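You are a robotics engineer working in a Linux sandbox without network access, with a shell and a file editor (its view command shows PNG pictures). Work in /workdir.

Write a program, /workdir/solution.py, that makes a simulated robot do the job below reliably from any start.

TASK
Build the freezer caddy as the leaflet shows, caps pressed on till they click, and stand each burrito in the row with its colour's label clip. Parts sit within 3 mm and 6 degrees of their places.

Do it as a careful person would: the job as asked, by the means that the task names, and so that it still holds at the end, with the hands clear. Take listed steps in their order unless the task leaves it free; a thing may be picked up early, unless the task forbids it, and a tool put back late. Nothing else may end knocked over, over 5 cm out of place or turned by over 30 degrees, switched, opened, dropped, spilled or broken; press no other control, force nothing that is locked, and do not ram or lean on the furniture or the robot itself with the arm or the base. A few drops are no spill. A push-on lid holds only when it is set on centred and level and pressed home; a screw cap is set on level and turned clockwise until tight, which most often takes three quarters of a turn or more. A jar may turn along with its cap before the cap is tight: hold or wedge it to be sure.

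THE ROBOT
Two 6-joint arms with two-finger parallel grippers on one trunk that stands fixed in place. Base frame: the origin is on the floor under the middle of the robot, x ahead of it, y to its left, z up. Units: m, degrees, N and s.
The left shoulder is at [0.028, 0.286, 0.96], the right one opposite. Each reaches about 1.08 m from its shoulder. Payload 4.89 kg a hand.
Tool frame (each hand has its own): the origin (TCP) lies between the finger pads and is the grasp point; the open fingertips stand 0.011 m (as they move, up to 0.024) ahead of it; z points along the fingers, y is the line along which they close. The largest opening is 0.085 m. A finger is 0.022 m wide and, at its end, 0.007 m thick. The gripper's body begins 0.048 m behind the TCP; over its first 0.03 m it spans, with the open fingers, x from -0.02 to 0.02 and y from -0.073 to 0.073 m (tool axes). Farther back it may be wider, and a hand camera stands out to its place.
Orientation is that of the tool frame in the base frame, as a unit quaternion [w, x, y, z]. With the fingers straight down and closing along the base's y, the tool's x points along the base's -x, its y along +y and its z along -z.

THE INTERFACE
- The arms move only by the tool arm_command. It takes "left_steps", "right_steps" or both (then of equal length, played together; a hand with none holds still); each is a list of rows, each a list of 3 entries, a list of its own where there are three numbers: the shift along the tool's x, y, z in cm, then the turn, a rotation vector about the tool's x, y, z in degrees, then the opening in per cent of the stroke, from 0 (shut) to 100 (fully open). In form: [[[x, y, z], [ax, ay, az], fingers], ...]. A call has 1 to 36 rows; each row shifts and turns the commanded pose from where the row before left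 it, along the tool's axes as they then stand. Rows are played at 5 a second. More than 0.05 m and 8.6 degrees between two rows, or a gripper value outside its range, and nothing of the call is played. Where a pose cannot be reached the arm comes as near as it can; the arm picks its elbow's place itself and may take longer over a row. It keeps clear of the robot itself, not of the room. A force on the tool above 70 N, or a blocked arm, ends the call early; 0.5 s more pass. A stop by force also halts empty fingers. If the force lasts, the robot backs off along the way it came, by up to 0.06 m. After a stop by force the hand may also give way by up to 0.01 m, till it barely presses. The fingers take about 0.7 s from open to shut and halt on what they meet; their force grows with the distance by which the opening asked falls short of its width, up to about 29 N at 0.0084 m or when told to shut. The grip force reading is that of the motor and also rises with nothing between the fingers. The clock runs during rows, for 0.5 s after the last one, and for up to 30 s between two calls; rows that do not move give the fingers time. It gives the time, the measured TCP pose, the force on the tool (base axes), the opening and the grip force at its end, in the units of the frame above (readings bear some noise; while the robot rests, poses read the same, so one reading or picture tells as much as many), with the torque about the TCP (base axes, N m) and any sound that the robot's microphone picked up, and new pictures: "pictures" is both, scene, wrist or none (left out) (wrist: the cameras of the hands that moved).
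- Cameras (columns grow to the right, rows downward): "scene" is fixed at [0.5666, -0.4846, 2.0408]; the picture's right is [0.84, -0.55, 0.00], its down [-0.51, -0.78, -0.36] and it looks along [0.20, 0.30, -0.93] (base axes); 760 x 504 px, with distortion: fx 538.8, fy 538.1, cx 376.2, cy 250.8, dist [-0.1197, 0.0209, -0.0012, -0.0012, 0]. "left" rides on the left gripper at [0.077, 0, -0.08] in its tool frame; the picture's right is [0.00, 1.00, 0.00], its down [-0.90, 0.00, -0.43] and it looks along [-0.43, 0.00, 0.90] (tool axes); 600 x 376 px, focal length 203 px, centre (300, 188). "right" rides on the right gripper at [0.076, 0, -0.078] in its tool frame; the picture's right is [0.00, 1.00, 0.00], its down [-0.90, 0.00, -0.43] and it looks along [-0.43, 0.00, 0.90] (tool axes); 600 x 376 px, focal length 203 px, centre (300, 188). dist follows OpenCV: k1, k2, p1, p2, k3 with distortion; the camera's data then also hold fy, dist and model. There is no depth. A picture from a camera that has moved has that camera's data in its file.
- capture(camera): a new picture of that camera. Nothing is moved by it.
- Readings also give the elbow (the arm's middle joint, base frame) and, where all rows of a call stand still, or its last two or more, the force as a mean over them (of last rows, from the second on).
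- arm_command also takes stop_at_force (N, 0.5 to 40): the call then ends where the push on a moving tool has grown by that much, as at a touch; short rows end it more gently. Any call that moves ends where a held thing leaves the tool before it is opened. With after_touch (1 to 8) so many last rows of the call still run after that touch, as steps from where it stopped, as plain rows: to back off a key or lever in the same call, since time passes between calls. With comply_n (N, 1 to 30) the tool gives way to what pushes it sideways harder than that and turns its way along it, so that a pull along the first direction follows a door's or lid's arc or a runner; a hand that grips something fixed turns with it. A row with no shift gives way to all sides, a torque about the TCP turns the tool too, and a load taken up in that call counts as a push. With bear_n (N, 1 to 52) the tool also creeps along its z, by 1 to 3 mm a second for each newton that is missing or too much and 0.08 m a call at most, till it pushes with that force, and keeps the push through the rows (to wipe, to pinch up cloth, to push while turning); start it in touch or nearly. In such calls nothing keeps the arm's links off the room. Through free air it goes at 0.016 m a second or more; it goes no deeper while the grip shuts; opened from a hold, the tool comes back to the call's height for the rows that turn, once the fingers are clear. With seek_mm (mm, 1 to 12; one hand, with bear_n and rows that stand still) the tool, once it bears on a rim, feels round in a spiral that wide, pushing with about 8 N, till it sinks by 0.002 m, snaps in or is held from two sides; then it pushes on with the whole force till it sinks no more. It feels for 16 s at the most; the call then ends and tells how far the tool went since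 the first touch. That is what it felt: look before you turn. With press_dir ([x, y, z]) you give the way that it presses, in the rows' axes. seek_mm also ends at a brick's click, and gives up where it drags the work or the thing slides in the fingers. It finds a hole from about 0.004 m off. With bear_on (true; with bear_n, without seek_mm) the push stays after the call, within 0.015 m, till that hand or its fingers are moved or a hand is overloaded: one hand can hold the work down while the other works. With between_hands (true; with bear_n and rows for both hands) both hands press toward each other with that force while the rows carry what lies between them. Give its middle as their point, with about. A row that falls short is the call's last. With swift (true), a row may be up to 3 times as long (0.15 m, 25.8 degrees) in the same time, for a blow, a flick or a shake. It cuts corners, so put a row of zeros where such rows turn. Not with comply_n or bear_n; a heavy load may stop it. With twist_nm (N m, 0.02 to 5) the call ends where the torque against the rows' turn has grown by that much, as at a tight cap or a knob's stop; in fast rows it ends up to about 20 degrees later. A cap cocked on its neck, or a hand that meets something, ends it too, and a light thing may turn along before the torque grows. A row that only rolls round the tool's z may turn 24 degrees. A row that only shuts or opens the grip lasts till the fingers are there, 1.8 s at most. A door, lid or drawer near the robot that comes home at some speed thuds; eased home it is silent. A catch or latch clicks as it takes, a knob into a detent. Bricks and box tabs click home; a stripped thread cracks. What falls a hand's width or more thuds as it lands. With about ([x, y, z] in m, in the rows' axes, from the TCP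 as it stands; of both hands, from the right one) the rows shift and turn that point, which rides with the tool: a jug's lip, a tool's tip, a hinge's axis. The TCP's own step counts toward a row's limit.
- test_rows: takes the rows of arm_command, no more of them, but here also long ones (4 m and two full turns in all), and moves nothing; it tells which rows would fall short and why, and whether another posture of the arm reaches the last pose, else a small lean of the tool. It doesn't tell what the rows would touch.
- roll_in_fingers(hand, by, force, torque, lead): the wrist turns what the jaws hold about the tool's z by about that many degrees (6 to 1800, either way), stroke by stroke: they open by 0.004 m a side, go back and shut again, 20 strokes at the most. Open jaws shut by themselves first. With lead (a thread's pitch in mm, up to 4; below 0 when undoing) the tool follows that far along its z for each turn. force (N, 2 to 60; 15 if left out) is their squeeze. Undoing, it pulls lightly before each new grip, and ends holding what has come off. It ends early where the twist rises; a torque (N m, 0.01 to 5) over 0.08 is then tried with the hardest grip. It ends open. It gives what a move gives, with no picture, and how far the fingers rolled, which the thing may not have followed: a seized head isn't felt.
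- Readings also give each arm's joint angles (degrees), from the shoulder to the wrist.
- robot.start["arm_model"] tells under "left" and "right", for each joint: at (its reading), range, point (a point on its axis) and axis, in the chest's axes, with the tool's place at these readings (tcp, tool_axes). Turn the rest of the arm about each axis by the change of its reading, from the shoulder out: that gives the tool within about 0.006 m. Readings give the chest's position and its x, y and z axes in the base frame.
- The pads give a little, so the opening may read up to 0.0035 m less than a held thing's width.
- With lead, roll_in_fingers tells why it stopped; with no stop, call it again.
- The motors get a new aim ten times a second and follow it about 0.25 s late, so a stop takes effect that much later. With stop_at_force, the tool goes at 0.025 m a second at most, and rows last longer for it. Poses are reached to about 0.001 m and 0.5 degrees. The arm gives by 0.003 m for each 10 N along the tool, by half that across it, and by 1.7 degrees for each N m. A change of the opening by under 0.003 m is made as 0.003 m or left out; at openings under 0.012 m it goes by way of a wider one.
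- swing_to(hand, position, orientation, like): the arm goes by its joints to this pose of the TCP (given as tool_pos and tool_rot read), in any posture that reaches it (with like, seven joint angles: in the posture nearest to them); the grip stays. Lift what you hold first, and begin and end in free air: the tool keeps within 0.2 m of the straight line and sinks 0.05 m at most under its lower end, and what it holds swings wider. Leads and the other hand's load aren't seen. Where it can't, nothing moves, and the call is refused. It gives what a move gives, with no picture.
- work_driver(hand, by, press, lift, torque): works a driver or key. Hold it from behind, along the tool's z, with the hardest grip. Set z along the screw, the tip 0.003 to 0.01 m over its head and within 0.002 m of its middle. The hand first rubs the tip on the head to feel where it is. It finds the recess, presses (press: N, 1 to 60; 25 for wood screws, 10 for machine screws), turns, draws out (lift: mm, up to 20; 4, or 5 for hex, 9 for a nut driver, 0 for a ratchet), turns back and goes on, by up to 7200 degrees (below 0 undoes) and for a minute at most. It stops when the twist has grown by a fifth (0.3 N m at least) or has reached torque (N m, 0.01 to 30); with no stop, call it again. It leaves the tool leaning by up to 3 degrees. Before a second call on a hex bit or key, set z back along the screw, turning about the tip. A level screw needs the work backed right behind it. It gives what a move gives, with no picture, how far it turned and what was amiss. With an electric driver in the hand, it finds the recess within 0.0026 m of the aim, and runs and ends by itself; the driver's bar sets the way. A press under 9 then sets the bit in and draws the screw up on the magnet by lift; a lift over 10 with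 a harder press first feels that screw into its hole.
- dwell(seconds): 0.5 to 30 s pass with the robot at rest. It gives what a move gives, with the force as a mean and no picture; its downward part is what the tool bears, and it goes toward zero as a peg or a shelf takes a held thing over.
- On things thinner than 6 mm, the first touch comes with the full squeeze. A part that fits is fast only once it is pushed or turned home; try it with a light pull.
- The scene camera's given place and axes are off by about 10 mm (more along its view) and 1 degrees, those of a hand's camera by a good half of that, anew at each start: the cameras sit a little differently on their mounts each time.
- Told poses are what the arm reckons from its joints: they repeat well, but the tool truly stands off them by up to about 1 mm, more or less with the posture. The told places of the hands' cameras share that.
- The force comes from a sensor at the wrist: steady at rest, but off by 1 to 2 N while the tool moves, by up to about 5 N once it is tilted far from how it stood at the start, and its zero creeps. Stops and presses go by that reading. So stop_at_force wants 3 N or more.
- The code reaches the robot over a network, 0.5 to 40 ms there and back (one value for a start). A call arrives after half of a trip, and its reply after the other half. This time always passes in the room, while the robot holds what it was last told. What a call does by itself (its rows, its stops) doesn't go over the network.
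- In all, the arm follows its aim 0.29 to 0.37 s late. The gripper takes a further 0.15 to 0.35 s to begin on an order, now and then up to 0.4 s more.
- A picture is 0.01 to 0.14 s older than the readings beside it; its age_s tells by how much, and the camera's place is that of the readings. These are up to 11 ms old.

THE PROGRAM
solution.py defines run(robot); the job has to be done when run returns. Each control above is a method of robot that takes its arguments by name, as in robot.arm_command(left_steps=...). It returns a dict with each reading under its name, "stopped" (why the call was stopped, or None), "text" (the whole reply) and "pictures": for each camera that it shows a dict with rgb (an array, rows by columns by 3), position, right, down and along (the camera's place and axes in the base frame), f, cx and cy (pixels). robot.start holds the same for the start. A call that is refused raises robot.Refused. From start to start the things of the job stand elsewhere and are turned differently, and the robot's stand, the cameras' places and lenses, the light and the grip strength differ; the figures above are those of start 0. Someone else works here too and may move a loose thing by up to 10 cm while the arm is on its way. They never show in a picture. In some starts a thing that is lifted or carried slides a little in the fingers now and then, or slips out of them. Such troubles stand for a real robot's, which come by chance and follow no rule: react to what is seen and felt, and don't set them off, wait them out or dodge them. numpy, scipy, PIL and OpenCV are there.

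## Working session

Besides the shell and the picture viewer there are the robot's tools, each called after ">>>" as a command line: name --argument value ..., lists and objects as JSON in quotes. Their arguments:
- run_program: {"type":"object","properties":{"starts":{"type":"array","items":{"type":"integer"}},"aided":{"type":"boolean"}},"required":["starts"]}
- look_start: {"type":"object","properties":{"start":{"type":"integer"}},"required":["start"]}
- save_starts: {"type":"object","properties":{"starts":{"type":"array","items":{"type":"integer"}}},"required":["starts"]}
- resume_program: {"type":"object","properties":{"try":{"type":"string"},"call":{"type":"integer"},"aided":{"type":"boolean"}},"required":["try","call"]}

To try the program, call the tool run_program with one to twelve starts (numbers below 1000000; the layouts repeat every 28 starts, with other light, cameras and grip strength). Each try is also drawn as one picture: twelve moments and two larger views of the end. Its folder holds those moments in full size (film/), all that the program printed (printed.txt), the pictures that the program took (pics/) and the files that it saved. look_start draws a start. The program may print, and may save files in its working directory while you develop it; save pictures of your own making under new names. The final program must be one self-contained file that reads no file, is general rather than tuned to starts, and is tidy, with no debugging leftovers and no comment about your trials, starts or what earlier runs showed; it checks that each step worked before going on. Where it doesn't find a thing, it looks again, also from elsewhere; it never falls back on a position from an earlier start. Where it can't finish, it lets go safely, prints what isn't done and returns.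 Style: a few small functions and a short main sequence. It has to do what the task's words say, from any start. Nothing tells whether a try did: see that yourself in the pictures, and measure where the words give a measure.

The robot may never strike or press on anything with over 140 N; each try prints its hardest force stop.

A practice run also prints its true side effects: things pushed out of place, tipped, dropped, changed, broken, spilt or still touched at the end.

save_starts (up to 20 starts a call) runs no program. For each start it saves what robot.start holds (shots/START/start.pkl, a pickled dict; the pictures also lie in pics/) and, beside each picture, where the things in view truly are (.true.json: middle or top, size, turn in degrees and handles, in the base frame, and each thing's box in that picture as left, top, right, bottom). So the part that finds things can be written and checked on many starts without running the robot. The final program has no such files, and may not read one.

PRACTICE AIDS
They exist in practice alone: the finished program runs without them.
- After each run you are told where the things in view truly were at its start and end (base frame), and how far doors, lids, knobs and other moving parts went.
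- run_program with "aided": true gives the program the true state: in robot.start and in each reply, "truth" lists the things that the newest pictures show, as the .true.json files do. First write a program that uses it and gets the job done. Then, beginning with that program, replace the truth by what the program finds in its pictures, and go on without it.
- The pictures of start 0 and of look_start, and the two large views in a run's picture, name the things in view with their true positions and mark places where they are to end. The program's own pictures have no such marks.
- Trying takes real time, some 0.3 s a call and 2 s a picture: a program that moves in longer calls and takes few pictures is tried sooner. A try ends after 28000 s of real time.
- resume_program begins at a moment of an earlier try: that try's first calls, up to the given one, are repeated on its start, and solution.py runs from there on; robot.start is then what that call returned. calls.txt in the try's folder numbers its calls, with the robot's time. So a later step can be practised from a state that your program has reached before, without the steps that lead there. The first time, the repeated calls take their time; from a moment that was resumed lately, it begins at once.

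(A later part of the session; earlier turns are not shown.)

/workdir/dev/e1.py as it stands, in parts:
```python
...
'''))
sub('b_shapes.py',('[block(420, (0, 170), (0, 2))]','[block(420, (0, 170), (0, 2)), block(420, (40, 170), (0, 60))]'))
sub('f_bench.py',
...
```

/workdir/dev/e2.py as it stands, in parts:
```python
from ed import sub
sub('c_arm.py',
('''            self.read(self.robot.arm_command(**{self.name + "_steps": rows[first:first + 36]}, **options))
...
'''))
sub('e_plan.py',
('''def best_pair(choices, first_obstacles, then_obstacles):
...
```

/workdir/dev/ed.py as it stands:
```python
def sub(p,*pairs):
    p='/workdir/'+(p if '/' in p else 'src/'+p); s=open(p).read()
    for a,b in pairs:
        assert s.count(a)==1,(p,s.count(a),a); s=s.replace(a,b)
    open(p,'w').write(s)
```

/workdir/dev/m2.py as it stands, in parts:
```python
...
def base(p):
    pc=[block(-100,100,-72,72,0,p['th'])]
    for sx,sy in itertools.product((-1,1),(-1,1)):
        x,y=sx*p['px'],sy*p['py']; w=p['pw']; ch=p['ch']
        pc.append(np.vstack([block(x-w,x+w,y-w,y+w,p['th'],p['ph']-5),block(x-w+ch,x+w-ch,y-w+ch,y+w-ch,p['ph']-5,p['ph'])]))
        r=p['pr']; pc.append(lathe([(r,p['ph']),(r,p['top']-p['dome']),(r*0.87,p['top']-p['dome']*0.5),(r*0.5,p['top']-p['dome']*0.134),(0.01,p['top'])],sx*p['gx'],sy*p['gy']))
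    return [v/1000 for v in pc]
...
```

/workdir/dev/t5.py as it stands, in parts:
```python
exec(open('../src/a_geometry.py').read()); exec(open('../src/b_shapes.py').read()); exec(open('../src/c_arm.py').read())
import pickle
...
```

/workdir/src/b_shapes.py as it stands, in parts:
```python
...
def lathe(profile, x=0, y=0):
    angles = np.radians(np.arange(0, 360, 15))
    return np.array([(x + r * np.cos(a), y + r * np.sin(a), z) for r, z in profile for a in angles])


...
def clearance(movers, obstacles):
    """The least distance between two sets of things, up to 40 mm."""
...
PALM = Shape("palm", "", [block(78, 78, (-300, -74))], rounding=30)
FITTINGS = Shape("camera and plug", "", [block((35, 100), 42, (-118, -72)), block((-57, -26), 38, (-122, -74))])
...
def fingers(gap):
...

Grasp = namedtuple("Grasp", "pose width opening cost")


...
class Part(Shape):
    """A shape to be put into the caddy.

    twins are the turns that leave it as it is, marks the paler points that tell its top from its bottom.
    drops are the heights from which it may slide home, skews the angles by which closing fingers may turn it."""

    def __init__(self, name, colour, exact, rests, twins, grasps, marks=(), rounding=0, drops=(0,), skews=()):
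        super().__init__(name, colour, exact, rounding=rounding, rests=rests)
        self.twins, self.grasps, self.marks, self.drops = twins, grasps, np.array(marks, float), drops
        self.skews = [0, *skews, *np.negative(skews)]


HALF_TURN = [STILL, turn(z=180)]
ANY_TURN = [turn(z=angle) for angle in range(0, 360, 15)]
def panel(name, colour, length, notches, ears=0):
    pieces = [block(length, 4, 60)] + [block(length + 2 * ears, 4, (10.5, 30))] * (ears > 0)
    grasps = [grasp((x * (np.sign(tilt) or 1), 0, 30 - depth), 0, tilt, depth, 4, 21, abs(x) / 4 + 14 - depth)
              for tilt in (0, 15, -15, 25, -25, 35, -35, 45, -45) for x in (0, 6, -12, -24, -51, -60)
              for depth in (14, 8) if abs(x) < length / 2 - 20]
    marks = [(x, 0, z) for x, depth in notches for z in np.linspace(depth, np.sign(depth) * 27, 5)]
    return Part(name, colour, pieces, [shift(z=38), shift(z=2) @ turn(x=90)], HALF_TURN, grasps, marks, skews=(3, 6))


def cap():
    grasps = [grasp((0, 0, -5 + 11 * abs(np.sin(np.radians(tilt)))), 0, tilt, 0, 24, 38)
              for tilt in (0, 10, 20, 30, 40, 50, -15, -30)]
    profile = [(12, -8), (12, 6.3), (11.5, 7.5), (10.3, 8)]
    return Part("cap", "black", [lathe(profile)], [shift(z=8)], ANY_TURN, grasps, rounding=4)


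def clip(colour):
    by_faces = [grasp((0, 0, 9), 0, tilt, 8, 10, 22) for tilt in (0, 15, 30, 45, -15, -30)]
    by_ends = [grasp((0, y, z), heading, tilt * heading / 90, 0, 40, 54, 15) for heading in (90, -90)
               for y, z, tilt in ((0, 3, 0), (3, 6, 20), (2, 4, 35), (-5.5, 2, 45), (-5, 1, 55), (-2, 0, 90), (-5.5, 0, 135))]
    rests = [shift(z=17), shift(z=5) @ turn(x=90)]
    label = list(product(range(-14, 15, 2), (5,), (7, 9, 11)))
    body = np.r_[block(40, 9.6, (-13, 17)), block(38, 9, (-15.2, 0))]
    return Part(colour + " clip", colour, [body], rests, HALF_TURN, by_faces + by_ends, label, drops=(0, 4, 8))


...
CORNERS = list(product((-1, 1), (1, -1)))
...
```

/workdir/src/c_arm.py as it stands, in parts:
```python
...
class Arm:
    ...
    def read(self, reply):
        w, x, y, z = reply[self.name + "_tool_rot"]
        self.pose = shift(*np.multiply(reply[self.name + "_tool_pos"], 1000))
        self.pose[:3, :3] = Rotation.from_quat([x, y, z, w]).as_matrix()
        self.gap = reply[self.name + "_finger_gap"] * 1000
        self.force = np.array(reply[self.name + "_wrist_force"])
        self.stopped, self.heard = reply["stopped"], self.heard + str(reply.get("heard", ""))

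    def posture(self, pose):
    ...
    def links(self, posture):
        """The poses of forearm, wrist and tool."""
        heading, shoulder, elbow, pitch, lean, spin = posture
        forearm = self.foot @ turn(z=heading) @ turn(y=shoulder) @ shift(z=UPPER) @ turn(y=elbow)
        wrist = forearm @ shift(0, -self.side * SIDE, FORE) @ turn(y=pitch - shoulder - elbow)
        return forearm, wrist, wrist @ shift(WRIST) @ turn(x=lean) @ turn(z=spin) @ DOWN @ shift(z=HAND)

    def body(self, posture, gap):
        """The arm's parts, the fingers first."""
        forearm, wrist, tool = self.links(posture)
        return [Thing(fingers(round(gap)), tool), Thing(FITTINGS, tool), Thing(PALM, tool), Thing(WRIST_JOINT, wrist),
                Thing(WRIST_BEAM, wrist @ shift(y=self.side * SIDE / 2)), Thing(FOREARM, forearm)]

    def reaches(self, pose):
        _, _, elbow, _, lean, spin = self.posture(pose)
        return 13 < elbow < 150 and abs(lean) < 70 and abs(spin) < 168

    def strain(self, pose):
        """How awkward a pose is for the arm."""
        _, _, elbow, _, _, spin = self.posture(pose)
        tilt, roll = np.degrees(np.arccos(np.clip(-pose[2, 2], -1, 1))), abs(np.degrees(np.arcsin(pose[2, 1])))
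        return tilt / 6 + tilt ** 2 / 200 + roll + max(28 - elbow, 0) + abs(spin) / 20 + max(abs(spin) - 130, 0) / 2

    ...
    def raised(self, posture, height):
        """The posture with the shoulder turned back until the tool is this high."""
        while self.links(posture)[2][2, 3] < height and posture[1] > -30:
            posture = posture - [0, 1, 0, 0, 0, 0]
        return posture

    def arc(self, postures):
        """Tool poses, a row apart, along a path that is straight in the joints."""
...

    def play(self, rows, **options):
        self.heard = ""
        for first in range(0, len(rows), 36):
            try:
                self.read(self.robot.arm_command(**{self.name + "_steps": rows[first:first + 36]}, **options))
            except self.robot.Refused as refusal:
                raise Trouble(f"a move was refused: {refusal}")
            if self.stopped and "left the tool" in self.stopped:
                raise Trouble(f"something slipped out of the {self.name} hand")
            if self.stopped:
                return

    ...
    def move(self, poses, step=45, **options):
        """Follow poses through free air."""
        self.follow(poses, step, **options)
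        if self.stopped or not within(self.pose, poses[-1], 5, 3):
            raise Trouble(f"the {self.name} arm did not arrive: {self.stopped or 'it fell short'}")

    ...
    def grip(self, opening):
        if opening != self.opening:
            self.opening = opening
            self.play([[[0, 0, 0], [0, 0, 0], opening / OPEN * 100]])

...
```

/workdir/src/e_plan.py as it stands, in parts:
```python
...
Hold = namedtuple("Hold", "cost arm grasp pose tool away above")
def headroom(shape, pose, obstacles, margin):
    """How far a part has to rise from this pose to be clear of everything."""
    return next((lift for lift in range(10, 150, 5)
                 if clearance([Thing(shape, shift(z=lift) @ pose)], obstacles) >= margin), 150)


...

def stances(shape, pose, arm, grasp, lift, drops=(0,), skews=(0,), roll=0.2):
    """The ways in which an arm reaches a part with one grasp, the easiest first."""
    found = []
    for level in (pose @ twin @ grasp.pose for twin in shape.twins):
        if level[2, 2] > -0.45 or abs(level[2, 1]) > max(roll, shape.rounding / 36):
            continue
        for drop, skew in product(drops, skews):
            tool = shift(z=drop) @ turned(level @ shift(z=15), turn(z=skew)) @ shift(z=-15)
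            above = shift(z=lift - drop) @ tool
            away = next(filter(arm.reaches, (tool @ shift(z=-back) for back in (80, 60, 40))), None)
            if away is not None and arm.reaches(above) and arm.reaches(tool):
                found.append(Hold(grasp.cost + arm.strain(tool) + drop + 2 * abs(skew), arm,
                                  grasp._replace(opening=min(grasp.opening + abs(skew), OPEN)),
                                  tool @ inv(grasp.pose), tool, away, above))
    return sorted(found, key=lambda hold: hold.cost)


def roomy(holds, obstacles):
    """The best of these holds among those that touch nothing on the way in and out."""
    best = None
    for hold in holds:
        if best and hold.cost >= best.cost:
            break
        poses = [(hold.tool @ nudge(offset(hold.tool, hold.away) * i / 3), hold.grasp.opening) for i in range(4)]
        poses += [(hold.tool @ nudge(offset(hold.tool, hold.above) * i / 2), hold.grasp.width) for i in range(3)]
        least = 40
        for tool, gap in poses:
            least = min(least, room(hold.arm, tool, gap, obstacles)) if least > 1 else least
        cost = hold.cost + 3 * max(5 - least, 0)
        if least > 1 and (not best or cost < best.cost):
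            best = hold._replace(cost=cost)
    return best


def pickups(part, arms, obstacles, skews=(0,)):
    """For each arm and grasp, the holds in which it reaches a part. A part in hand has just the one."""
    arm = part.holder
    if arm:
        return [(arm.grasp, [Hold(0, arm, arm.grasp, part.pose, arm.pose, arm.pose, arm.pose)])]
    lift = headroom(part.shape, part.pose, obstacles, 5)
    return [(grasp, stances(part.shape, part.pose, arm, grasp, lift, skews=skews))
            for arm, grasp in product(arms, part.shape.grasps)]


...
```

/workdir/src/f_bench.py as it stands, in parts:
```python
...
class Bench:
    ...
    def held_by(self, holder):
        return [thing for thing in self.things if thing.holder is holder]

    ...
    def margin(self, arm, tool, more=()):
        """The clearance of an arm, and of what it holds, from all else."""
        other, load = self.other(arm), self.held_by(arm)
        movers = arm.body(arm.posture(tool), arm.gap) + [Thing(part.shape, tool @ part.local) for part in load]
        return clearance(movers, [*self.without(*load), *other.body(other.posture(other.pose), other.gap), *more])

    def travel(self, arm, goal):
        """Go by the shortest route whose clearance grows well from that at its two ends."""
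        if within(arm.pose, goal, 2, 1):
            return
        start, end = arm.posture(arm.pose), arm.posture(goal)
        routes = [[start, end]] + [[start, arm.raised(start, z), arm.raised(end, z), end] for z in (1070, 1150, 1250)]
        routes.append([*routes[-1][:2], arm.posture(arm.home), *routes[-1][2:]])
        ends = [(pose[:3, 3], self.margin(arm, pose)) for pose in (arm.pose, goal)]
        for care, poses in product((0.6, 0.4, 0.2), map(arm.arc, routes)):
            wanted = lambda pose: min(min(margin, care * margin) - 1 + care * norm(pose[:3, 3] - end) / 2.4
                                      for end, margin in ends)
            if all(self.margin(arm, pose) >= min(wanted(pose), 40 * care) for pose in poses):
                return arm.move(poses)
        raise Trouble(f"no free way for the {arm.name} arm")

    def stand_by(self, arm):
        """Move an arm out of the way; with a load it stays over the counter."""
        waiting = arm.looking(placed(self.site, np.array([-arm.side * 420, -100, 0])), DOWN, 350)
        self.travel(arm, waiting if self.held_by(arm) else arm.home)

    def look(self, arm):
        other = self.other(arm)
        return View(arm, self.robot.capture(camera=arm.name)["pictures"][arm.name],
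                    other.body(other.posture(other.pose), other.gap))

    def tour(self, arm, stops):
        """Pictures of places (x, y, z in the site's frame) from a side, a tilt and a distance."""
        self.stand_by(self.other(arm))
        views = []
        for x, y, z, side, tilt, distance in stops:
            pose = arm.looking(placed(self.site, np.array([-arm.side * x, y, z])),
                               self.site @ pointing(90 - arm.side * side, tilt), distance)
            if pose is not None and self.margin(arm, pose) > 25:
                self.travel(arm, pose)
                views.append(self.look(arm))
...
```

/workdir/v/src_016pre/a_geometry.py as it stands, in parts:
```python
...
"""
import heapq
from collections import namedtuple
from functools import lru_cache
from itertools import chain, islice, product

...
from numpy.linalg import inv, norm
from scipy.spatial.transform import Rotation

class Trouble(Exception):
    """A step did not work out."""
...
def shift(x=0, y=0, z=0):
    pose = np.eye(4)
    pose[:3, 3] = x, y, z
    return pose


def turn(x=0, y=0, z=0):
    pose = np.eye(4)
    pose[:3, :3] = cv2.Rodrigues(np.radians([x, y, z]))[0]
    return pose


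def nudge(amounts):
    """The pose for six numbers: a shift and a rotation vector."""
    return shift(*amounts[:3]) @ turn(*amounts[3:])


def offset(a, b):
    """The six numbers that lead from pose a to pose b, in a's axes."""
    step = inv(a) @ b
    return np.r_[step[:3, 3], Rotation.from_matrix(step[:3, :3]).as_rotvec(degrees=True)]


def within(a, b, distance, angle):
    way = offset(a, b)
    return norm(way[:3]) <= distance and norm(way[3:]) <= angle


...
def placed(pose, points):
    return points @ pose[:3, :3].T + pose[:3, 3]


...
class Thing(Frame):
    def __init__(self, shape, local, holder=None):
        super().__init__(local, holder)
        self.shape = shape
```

```bash
cd /workdir && cp -r src v/src_016 && cat > dev/e3.py <<'E'
from ed import sub
sub('a_geometry.py',('from scipy.spatial.transform import Rotation','from scipy.ndimage import gaussian_filter, maximum_filter1d\nfrom scipy.spatial.transform import Rotation'),
('import heapq\n',''),('from itertools import chain, islice, product','from itertools import islice, product'),
('''        self.shape = shape
''','''        self.shape = shape

    @property
    def askew(self):
        """Whether it lies otherwise than on a level surface."""
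        return all((self.pose @ inv(rest))[2, 2] < 1 - 1e-9 for rest in self.shape.rests)
'''))
sub('b_shapes.py',
('''Grasp = namedtuple("Grasp", "pose width opening cost")
''','''# graze is how far the shut fingertips may seem to reach into what the part lies on
Grasp = namedtuple("Grasp", "pose width opening cost graze", defaults=[0])
'''),
('''    drops are the heights from which it may slide home, skews the angles by which closing fingers may turn it."""

    def __init__(self, name, colour, exact, rests, twins, grasps, marks=(), rounding=0, drops=(0,), skews=()):''',
'''    dither is how far along and across it is shifted at a rim that it meets on its way home.
    drops are the heights from which it may slide home, skews the angles by which closing fingers may turn it."""

    def __init__(self, name, colour, exact, rests, twins, grasps, dither, marks=(), rounding=0, drops=(0,), skews=()):'''),
('''        self.skews = [0, *skews, *np.negative(skews)]
''','''        self.skews = [0, *skews, *np.negative(skews)]
        pattern = [(0, 0), (1, 0), (-1, 0), (0, 1), (0, -1), (2, 0), (-2, 0), (1, 1), (-1, -1), (0, 2), (0, -2)]
        self.offsets = list(dict.fromkeys((x * dither[0], y * dither[1]) for x, y in pattern))
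'''),
('''    grasps = [grasp((x * (np.sign(tilt) or 1), 0, 30 - depth), 0, tilt, depth, 4, 21, abs(x) / 4 + 14 - depth)
              for tilt in (0, 15, -15, 25, -25, 35, -35, 45, -45) for x in (0, 6, -12, -24, -51, -60)
              for depth in (14, 8) if abs(x) < length / 2 - 20]
''','''    spots = [x for x in (0, 6, -12, -24, 24, -51, -60) if abs(x) < length / 2 - 20]
    from_top = [grasp((x * (np.sign(tilt) or 1), 0, 30 - depth), 0, tilt, depth, 4, 21, abs(x) / 4 + 14 - depth)
                for tilt in (0, 15, -15, 25, -25, 35, -35, 45, -45) for x in spots for depth in (14, 8)]
    from_below = [grip._replace(pose=turn(y=180) @ grip.pose) for grip in from_top[::3]]
    from_ends = [grasp((side * (12 - length / 2), 0, z), 0, side * tilt, 10, 4, 21, 20)
                 for side in (1, -1) for tilt in (60, 90, 120) for z in (0, 15, -15)]
    by_edges = [grasp((x, 0, depth + abs(tilt) / 8), 0, tilt, 0, 60, opening, abs(x) / 4 + abs(tilt) / 2 + depth + 85 - opening)
                for x in (0, -20, 20, -40, 40) if abs(x) < length / 2 - 12
                for tilt in (0, 15, -15, 30, -30) for depth in (-8, -2.3) for opening in (76, 70)]
    by_edges = [grip._replace(pose=turn(x=-90) @ grip.pose, graze=5) for grip in by_edges]
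'''),
('''    return Part(name, colour, pieces, [shift(z=38), shift(z=2) @ turn(x=90)], HALF_TURN, grasps, marks, skews=(3, 6))
''','''    return Part(name, colour, pieces, [shift(z=38), shift(z=2) @ turn(x=90)], HALF_TURN,
                from_top + from_below + from_ends + by_edges, (2, 1.5), marks, skews=(3, 6))
'''),
('''    profile = [(12, -8), (12, 6.3), (11.5, 7.5), (10.3, 8)]
    return Part("cap", "black", [lathe(profile)], [shift(z=8)], ANY_TURN, grasps, rounding=4)
''','''    grasps += [grasp((0, 0, 0), 0, tilt, 7, 24, 38) for tilt in (90, 130, -130, 150, 180)]
    profile = [(12, -8), (12, 6.3), (11.5, 7.5), (10.3, 8)]
    rests = [shift(z=8), shift(z=12) @ turn(x=90)]
    return Part("cap", "black", [lathe(profile)], rests, ANY_TURN, grasps, (1.5, 1.5), rounding=4)
'''),
('''    by_faces = [grasp((0, 0, 9), 0, tilt, 8, 10, 22) for tilt in (0, 15, 30, 45, -15, -30)]
''','''    by_faces = [grasp((0, 0, 9), 0, tilt, 8, 10, 22) for tilt in (0, 15, 30, 45, -15, -30, 60, -60)]
    by_faces += [grasp((0, 0, 0), 0, tilt, 4, 10, 22) for tilt in (90, -90, 135, -135, 180)]
'''),
('(-2, 0, 90), (-5.5, 0, 135))]','(-2, 0, 90), (-5.5, 0, 135),\n                                  (0, -3, 180))]'),
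('by_faces + by_ends, label, drops','by_faces + by_ends, (0, 1.2), label, drops'),
('twins, grasps,\n                rounding=19','twins, grasps, (3, 3),\n                rounding=19'))

sub('e_plan.py',
('''def stances(shape, pose, arm, grasp, lift, drops=(0,), skews=(0,), roll=0.2):''','''def stances(shape, pose, arm, grasp, lift, drops=(0,), skews=(0,), steep=True):'''),
('''        if level[2, 2] > -0.45 or abs(level[2, 1]) > max(roll, shape.rounding / 36):
''','''        if level[2, 2] > -0.1 or steep and (level[2, 2] > -0.45 or abs(level[2, 1]) > max(0.2, shape.rounding / 36)):
'''),
('''        poses += [(hold.tool @ nudge(offset(hold.tool, hold.above) * i / 2), hold.grasp.width) for i in range(3)]
''','''        poses += [(shift(z=lift) @ hold.tool, hold.grasp.width)
                  for lift in np.linspace(hold.grasp.graze, (hold.above - hold.tool)[2, 3], 3)]
'''),
('''    return [(grasp, stances(part.shape, part.pose, arm, grasp, lift, skews=skews))
''','''    skews, steep = ((0,), False) if part.askew else (skews, True)
    return [(grasp, stances(part.shape, part.pose, arm, grasp, lift, skews=skews, steep=steep))
'''))
open('/workdir/src/e_plan.py','a').write('''

def meeting(shape, giver, given, taker, taken, places, obstacles):
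    """The easiest holds in which two hands share a part in the air, with these grasps, at one of these places."""
    tools = {giver: given.pose, taker: taken.pose}
    across = sum(arm.side * placed(tool, np.array([0, 0, -200])) for arm, tool in tools.items())
    facing = np.eye(4)
    facing[:3, :3] = Rotation.align_vectors([[0, 1, 0], [0, 0, -1]], [across, sum(tools.values())[:3, 2]])[0].as_matrix()
    pairs = []
    for place, pitch, yaw in product(places, (0, -25, 25, -50), (0, 20, -20)):
        pose = shift(*place) @ turn(z=yaw) @ turn(y=pitch) @ facing
        holds = [Hold(arm.strain(pose @ grasp.pose) + place[2] / 4, arm, grasp, pose, pose @ grasp.pose,
                      pose @ grasp.pose @ shift(z=-70), pose @ grasp.pose) for arm, grasp in ((giver, given), (taker, taken))]
        if all(hold.arm.reaches(tool) for hold in holds for tool in (hold.tool, hold.away)):
            pairs.append(holds)
    for holds in sorted(pairs, key=lambda holds: holds[0].cost + holds[1].cost)[:40]:
        first, second = (hold.arm.body(hold.arm.posture(hold.tool), hold.grasp.opening) for hold in holds)
        if (clearance(first + second + [Thing(shape, holds[0].pose)], obstacles) > 20
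                and min(clearance(first[1:], second), clearance(second[1:], first)) > 15):
            return holds


def relay(shape, takes, goal, arms, places, obstacles):
    """Holds for taking a part, giving it and receiving it in a grasp that suits its goal."""
    hover, cost = headroom(shape, goal, obstacles, 15), lambda hold: hold.cost
    takes = filter(None, (roomy(holds, obstacles) for _, holds in takes))
    leaves = filter(None, (roomy(stances(shape, goal, arm, grasp, hover, shape.drops), obstacles)
                           for arm, grasp in product(arms, shape.grasps)))
    pairs = [pair for pair in product(takes, leaves) if pair[0].arm is not pair[1].arm]
    for (take, leave), twin in product(sorted(pairs, key=lambda pair: sum(map(cost, pair))), shape.twins[::len(shape.twins) // 8 or 1]):
        taken = leave.grasp._replace(pose=twin @ leave.grasp.pose)
        first, second = ([Thing(piece, grasp.pose) for piece in (fingers(grasp.opening), FITTINGS, PALM)]
                         for grasp in (take.grasp, taken))
        if clearance(first, second) > 8:
            holds = meeting(shape, take.arm, take.grasp, leave.arm, taken, places, obstacles)
            if holds:
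                return take, holds[0], holds[1]._replace(grasp=leave.grasp, pose=holds[1].pose @ twin)
''')

s=open('/workdir/src/f_bench.py').read()
i,j=s.index('    def travel('),s.index('    def stand_by(')
s=s[:i]+'''    def travel(self, arm, goal):
        """Go by the first route whose clearance grows well from that at its two ends."""
        if within(arm.pose, goal, 2, 1):
            return
        ends = [(pose[:3, 3], self.margin(arm, pose)) for pose in (arm.pose, goal)]
        for care in (0.6, 0.4, 0.2):
            def free(pose):
                wanted = [min(margin, care * margin) - 1 + care * norm(pose[:3, 3] - end) / 2.4 for end, margin in ends]
                return self.margin(arm, pose) >= min(40 * care, *wanted)
            for poses in self.routes(arm, goal, free):
                if all(map(free, poses)):
                    return arm.move(poses)
        raise Trouble(f"no free way for the {arm.name} arm")

    def routes(self, arm, goal, free):
        """Routes to try. A load is kept low over the counter, and out from over the caddy, where that can be done."""
        if self.held_by(arm):
            for track in self.tracks(arm.pose[:2, 3], goal[:2, 3]):
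                yield from arm.skim(track, goal, free)
        start, end = arm.posture(arm.pose), arm.posture(goal)
        yield arm.arc([start, end])
        for height, middle in (1070, []), (1150, []), (1250, []), (1250, [arm.posture(arm.home)]):
            yield arm.arc([start, arm.raised(start, height), *middle, arm.raised(end, height), end])

    def tracks(self, start, end):
        """Ways over the counter, straight or by the caddy's corners; those that cross it least come first."""
        def cost(track):
            points = np.vstack([np.linspace(a, b, int(norm(b - a) / 5) + 1) for a, b in zip(track, track[1:])])
            return len(points) + 3 * (abs(placed(inv(self.base.pose), np.c_[points, points[:, 0] * 0])[:, :2]) < [90, 62]).all(1).sum()
        corners = [placed(self.base.pose, np.array([125 * x, 90 * y, 0]))[:2] for x, y in CORNERS]
        detours = [[], *zip(corners), *product(corners, corners)]
        return sorted(([start, *detour, end] for detour in detours), key=cost)[:2] + [[start, end]]

'''+s[j:]
open('/workdir/src/f_bench.py','w').write(s)
sub('c_arm.py',('''    def play(self''','''    def skim(self, track, goal, free):
        """Yields the route along a track on the counter that stays as low as is free, if there is one."""
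        start, end = self.posture(self.pose), self.posture(goal)
        run = np.r_[0, np.cumsum(norm(np.diff(track, axis=0), axis=1) + 0.01)]
        floor, poses, heights = min(self.pose[2, 3], goal[2, 3]), [], []
        for share in np.linspace(0, 1, int(max(run[-1] / 22, norm(end - start) / 8)) + 2):
            pose = self.links(start + (end - start) * share)[2]
            pose[:3, 3] = *(np.interp(share * run[-1], run, line) for line in np.transpose(track)), 0
            heights.append(next((z for z in floor + np.arange(0, 250, 12) if free(shift(z=z) @ pose)), np.inf))
            poses.append(pose)
        heights[0], heights[-1] = self.pose[2, 3], goal[2, 3]
        heights = maximum_filter1d(heights, 3)
        if np.isfinite(heights).all():
            poses = [shift(z=z) @ pose for z, pose in zip(heights, poses)]
            if all(map(self.reaches, poses)):
                yield poses + [goal]

    def play(self'''))
E
cd dev && python e3.py && cat t22.py | head -40
```

```text
from off import *
def scene(k):
    TT=true_things(k); base=[t for t in TT if t.shape is BASE][0]; B=base.pose
    sp=max([t for t in TT if t.shape is SIDE_PANEL],key=lambda t:t.pose[0,3]); ld=[t for t in TT if t.shape is LONG_DIVIDER][0]
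    if B[0,1]<0: base.local=B=B@turn(z=180)
    R=[Thing(RACK,t.pose@shift(0,-75*np.sign(t.pose[0,1]),-38)) for t in (sp,ld)]
    cl=[t for t in TT if t.shape is RED_CLIP]; cl[1].shape=GREEN_CLIP
    for i in range(4): TT.append(Thing(CAP,B@shift(-100+i*45,-150,8)))
    return base,TT+R+[Thing(LEAFLET,B@shift(0,171)@turn(x=-30)),Thing(TOP,shift(z=910))]
def desc(h): 
    p=h.arm.posture(h.tool); return 't%.0f r%.0f e%.0f s%.0f'%(np.degrees(np.arccos(min(1,-h.tool[2,2]))),np.degrees(np.arcsin(h.tool[2,1])),p[2],p[5])
if __name__=='__main__':
  for k in map(int,sys.argv[1:]):
    arms=[Arm(FakeRobot(k),n) for n in ('left','right')]; base,TT=scene(k); o=[]; t0=time.time()
    for shape,goal in STEPS:
        t=min([t for t in TT if t.shape is shape and t.holder is None],key=lambda t:t.pose[0,3]); ob=[x for x in TT if x is not t]
        p=direct(shape,t.pose,base.pose@goal,arms,ob,shape.drops)
        if p: o.append('%s%s c%.0f'%(shape.name[0]+shape.name.split()[-1][0],p[0].arm.name[0].upper(),p[0].cost+p[1].cost)+(' [%s > %s d%.0f]'%(desc(p[0]),desc(p[1]),p[1].pose[2,3]-910-goal[2,3]) if len(sys.argv)<4 else ''))
        else:
            lf=headroom(shape,t.pose,ob,5)
            h=roomy(sorted([h for a in arms for g in shape.grasps for h in stances(shape,t.pose,a,g,lf,skews=range(-40,41,10) if 'burr' in shape.name else (0,))],key=lambda h:h.cost),ob); g=None
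            o.append('**%s pick:%s place:%s'%(shape.name,h and desc(h)+' o%d'%h.grasp.opening,g and desc(g)))
        t.local,t.holder=goal,base
    print(k,round(time.time()-t0),'; '.join(o if len(sys.argv)<4 else [x for x in o if x[0]=='*' or int(x.split(' c')[1])>70]),flush=True)
```

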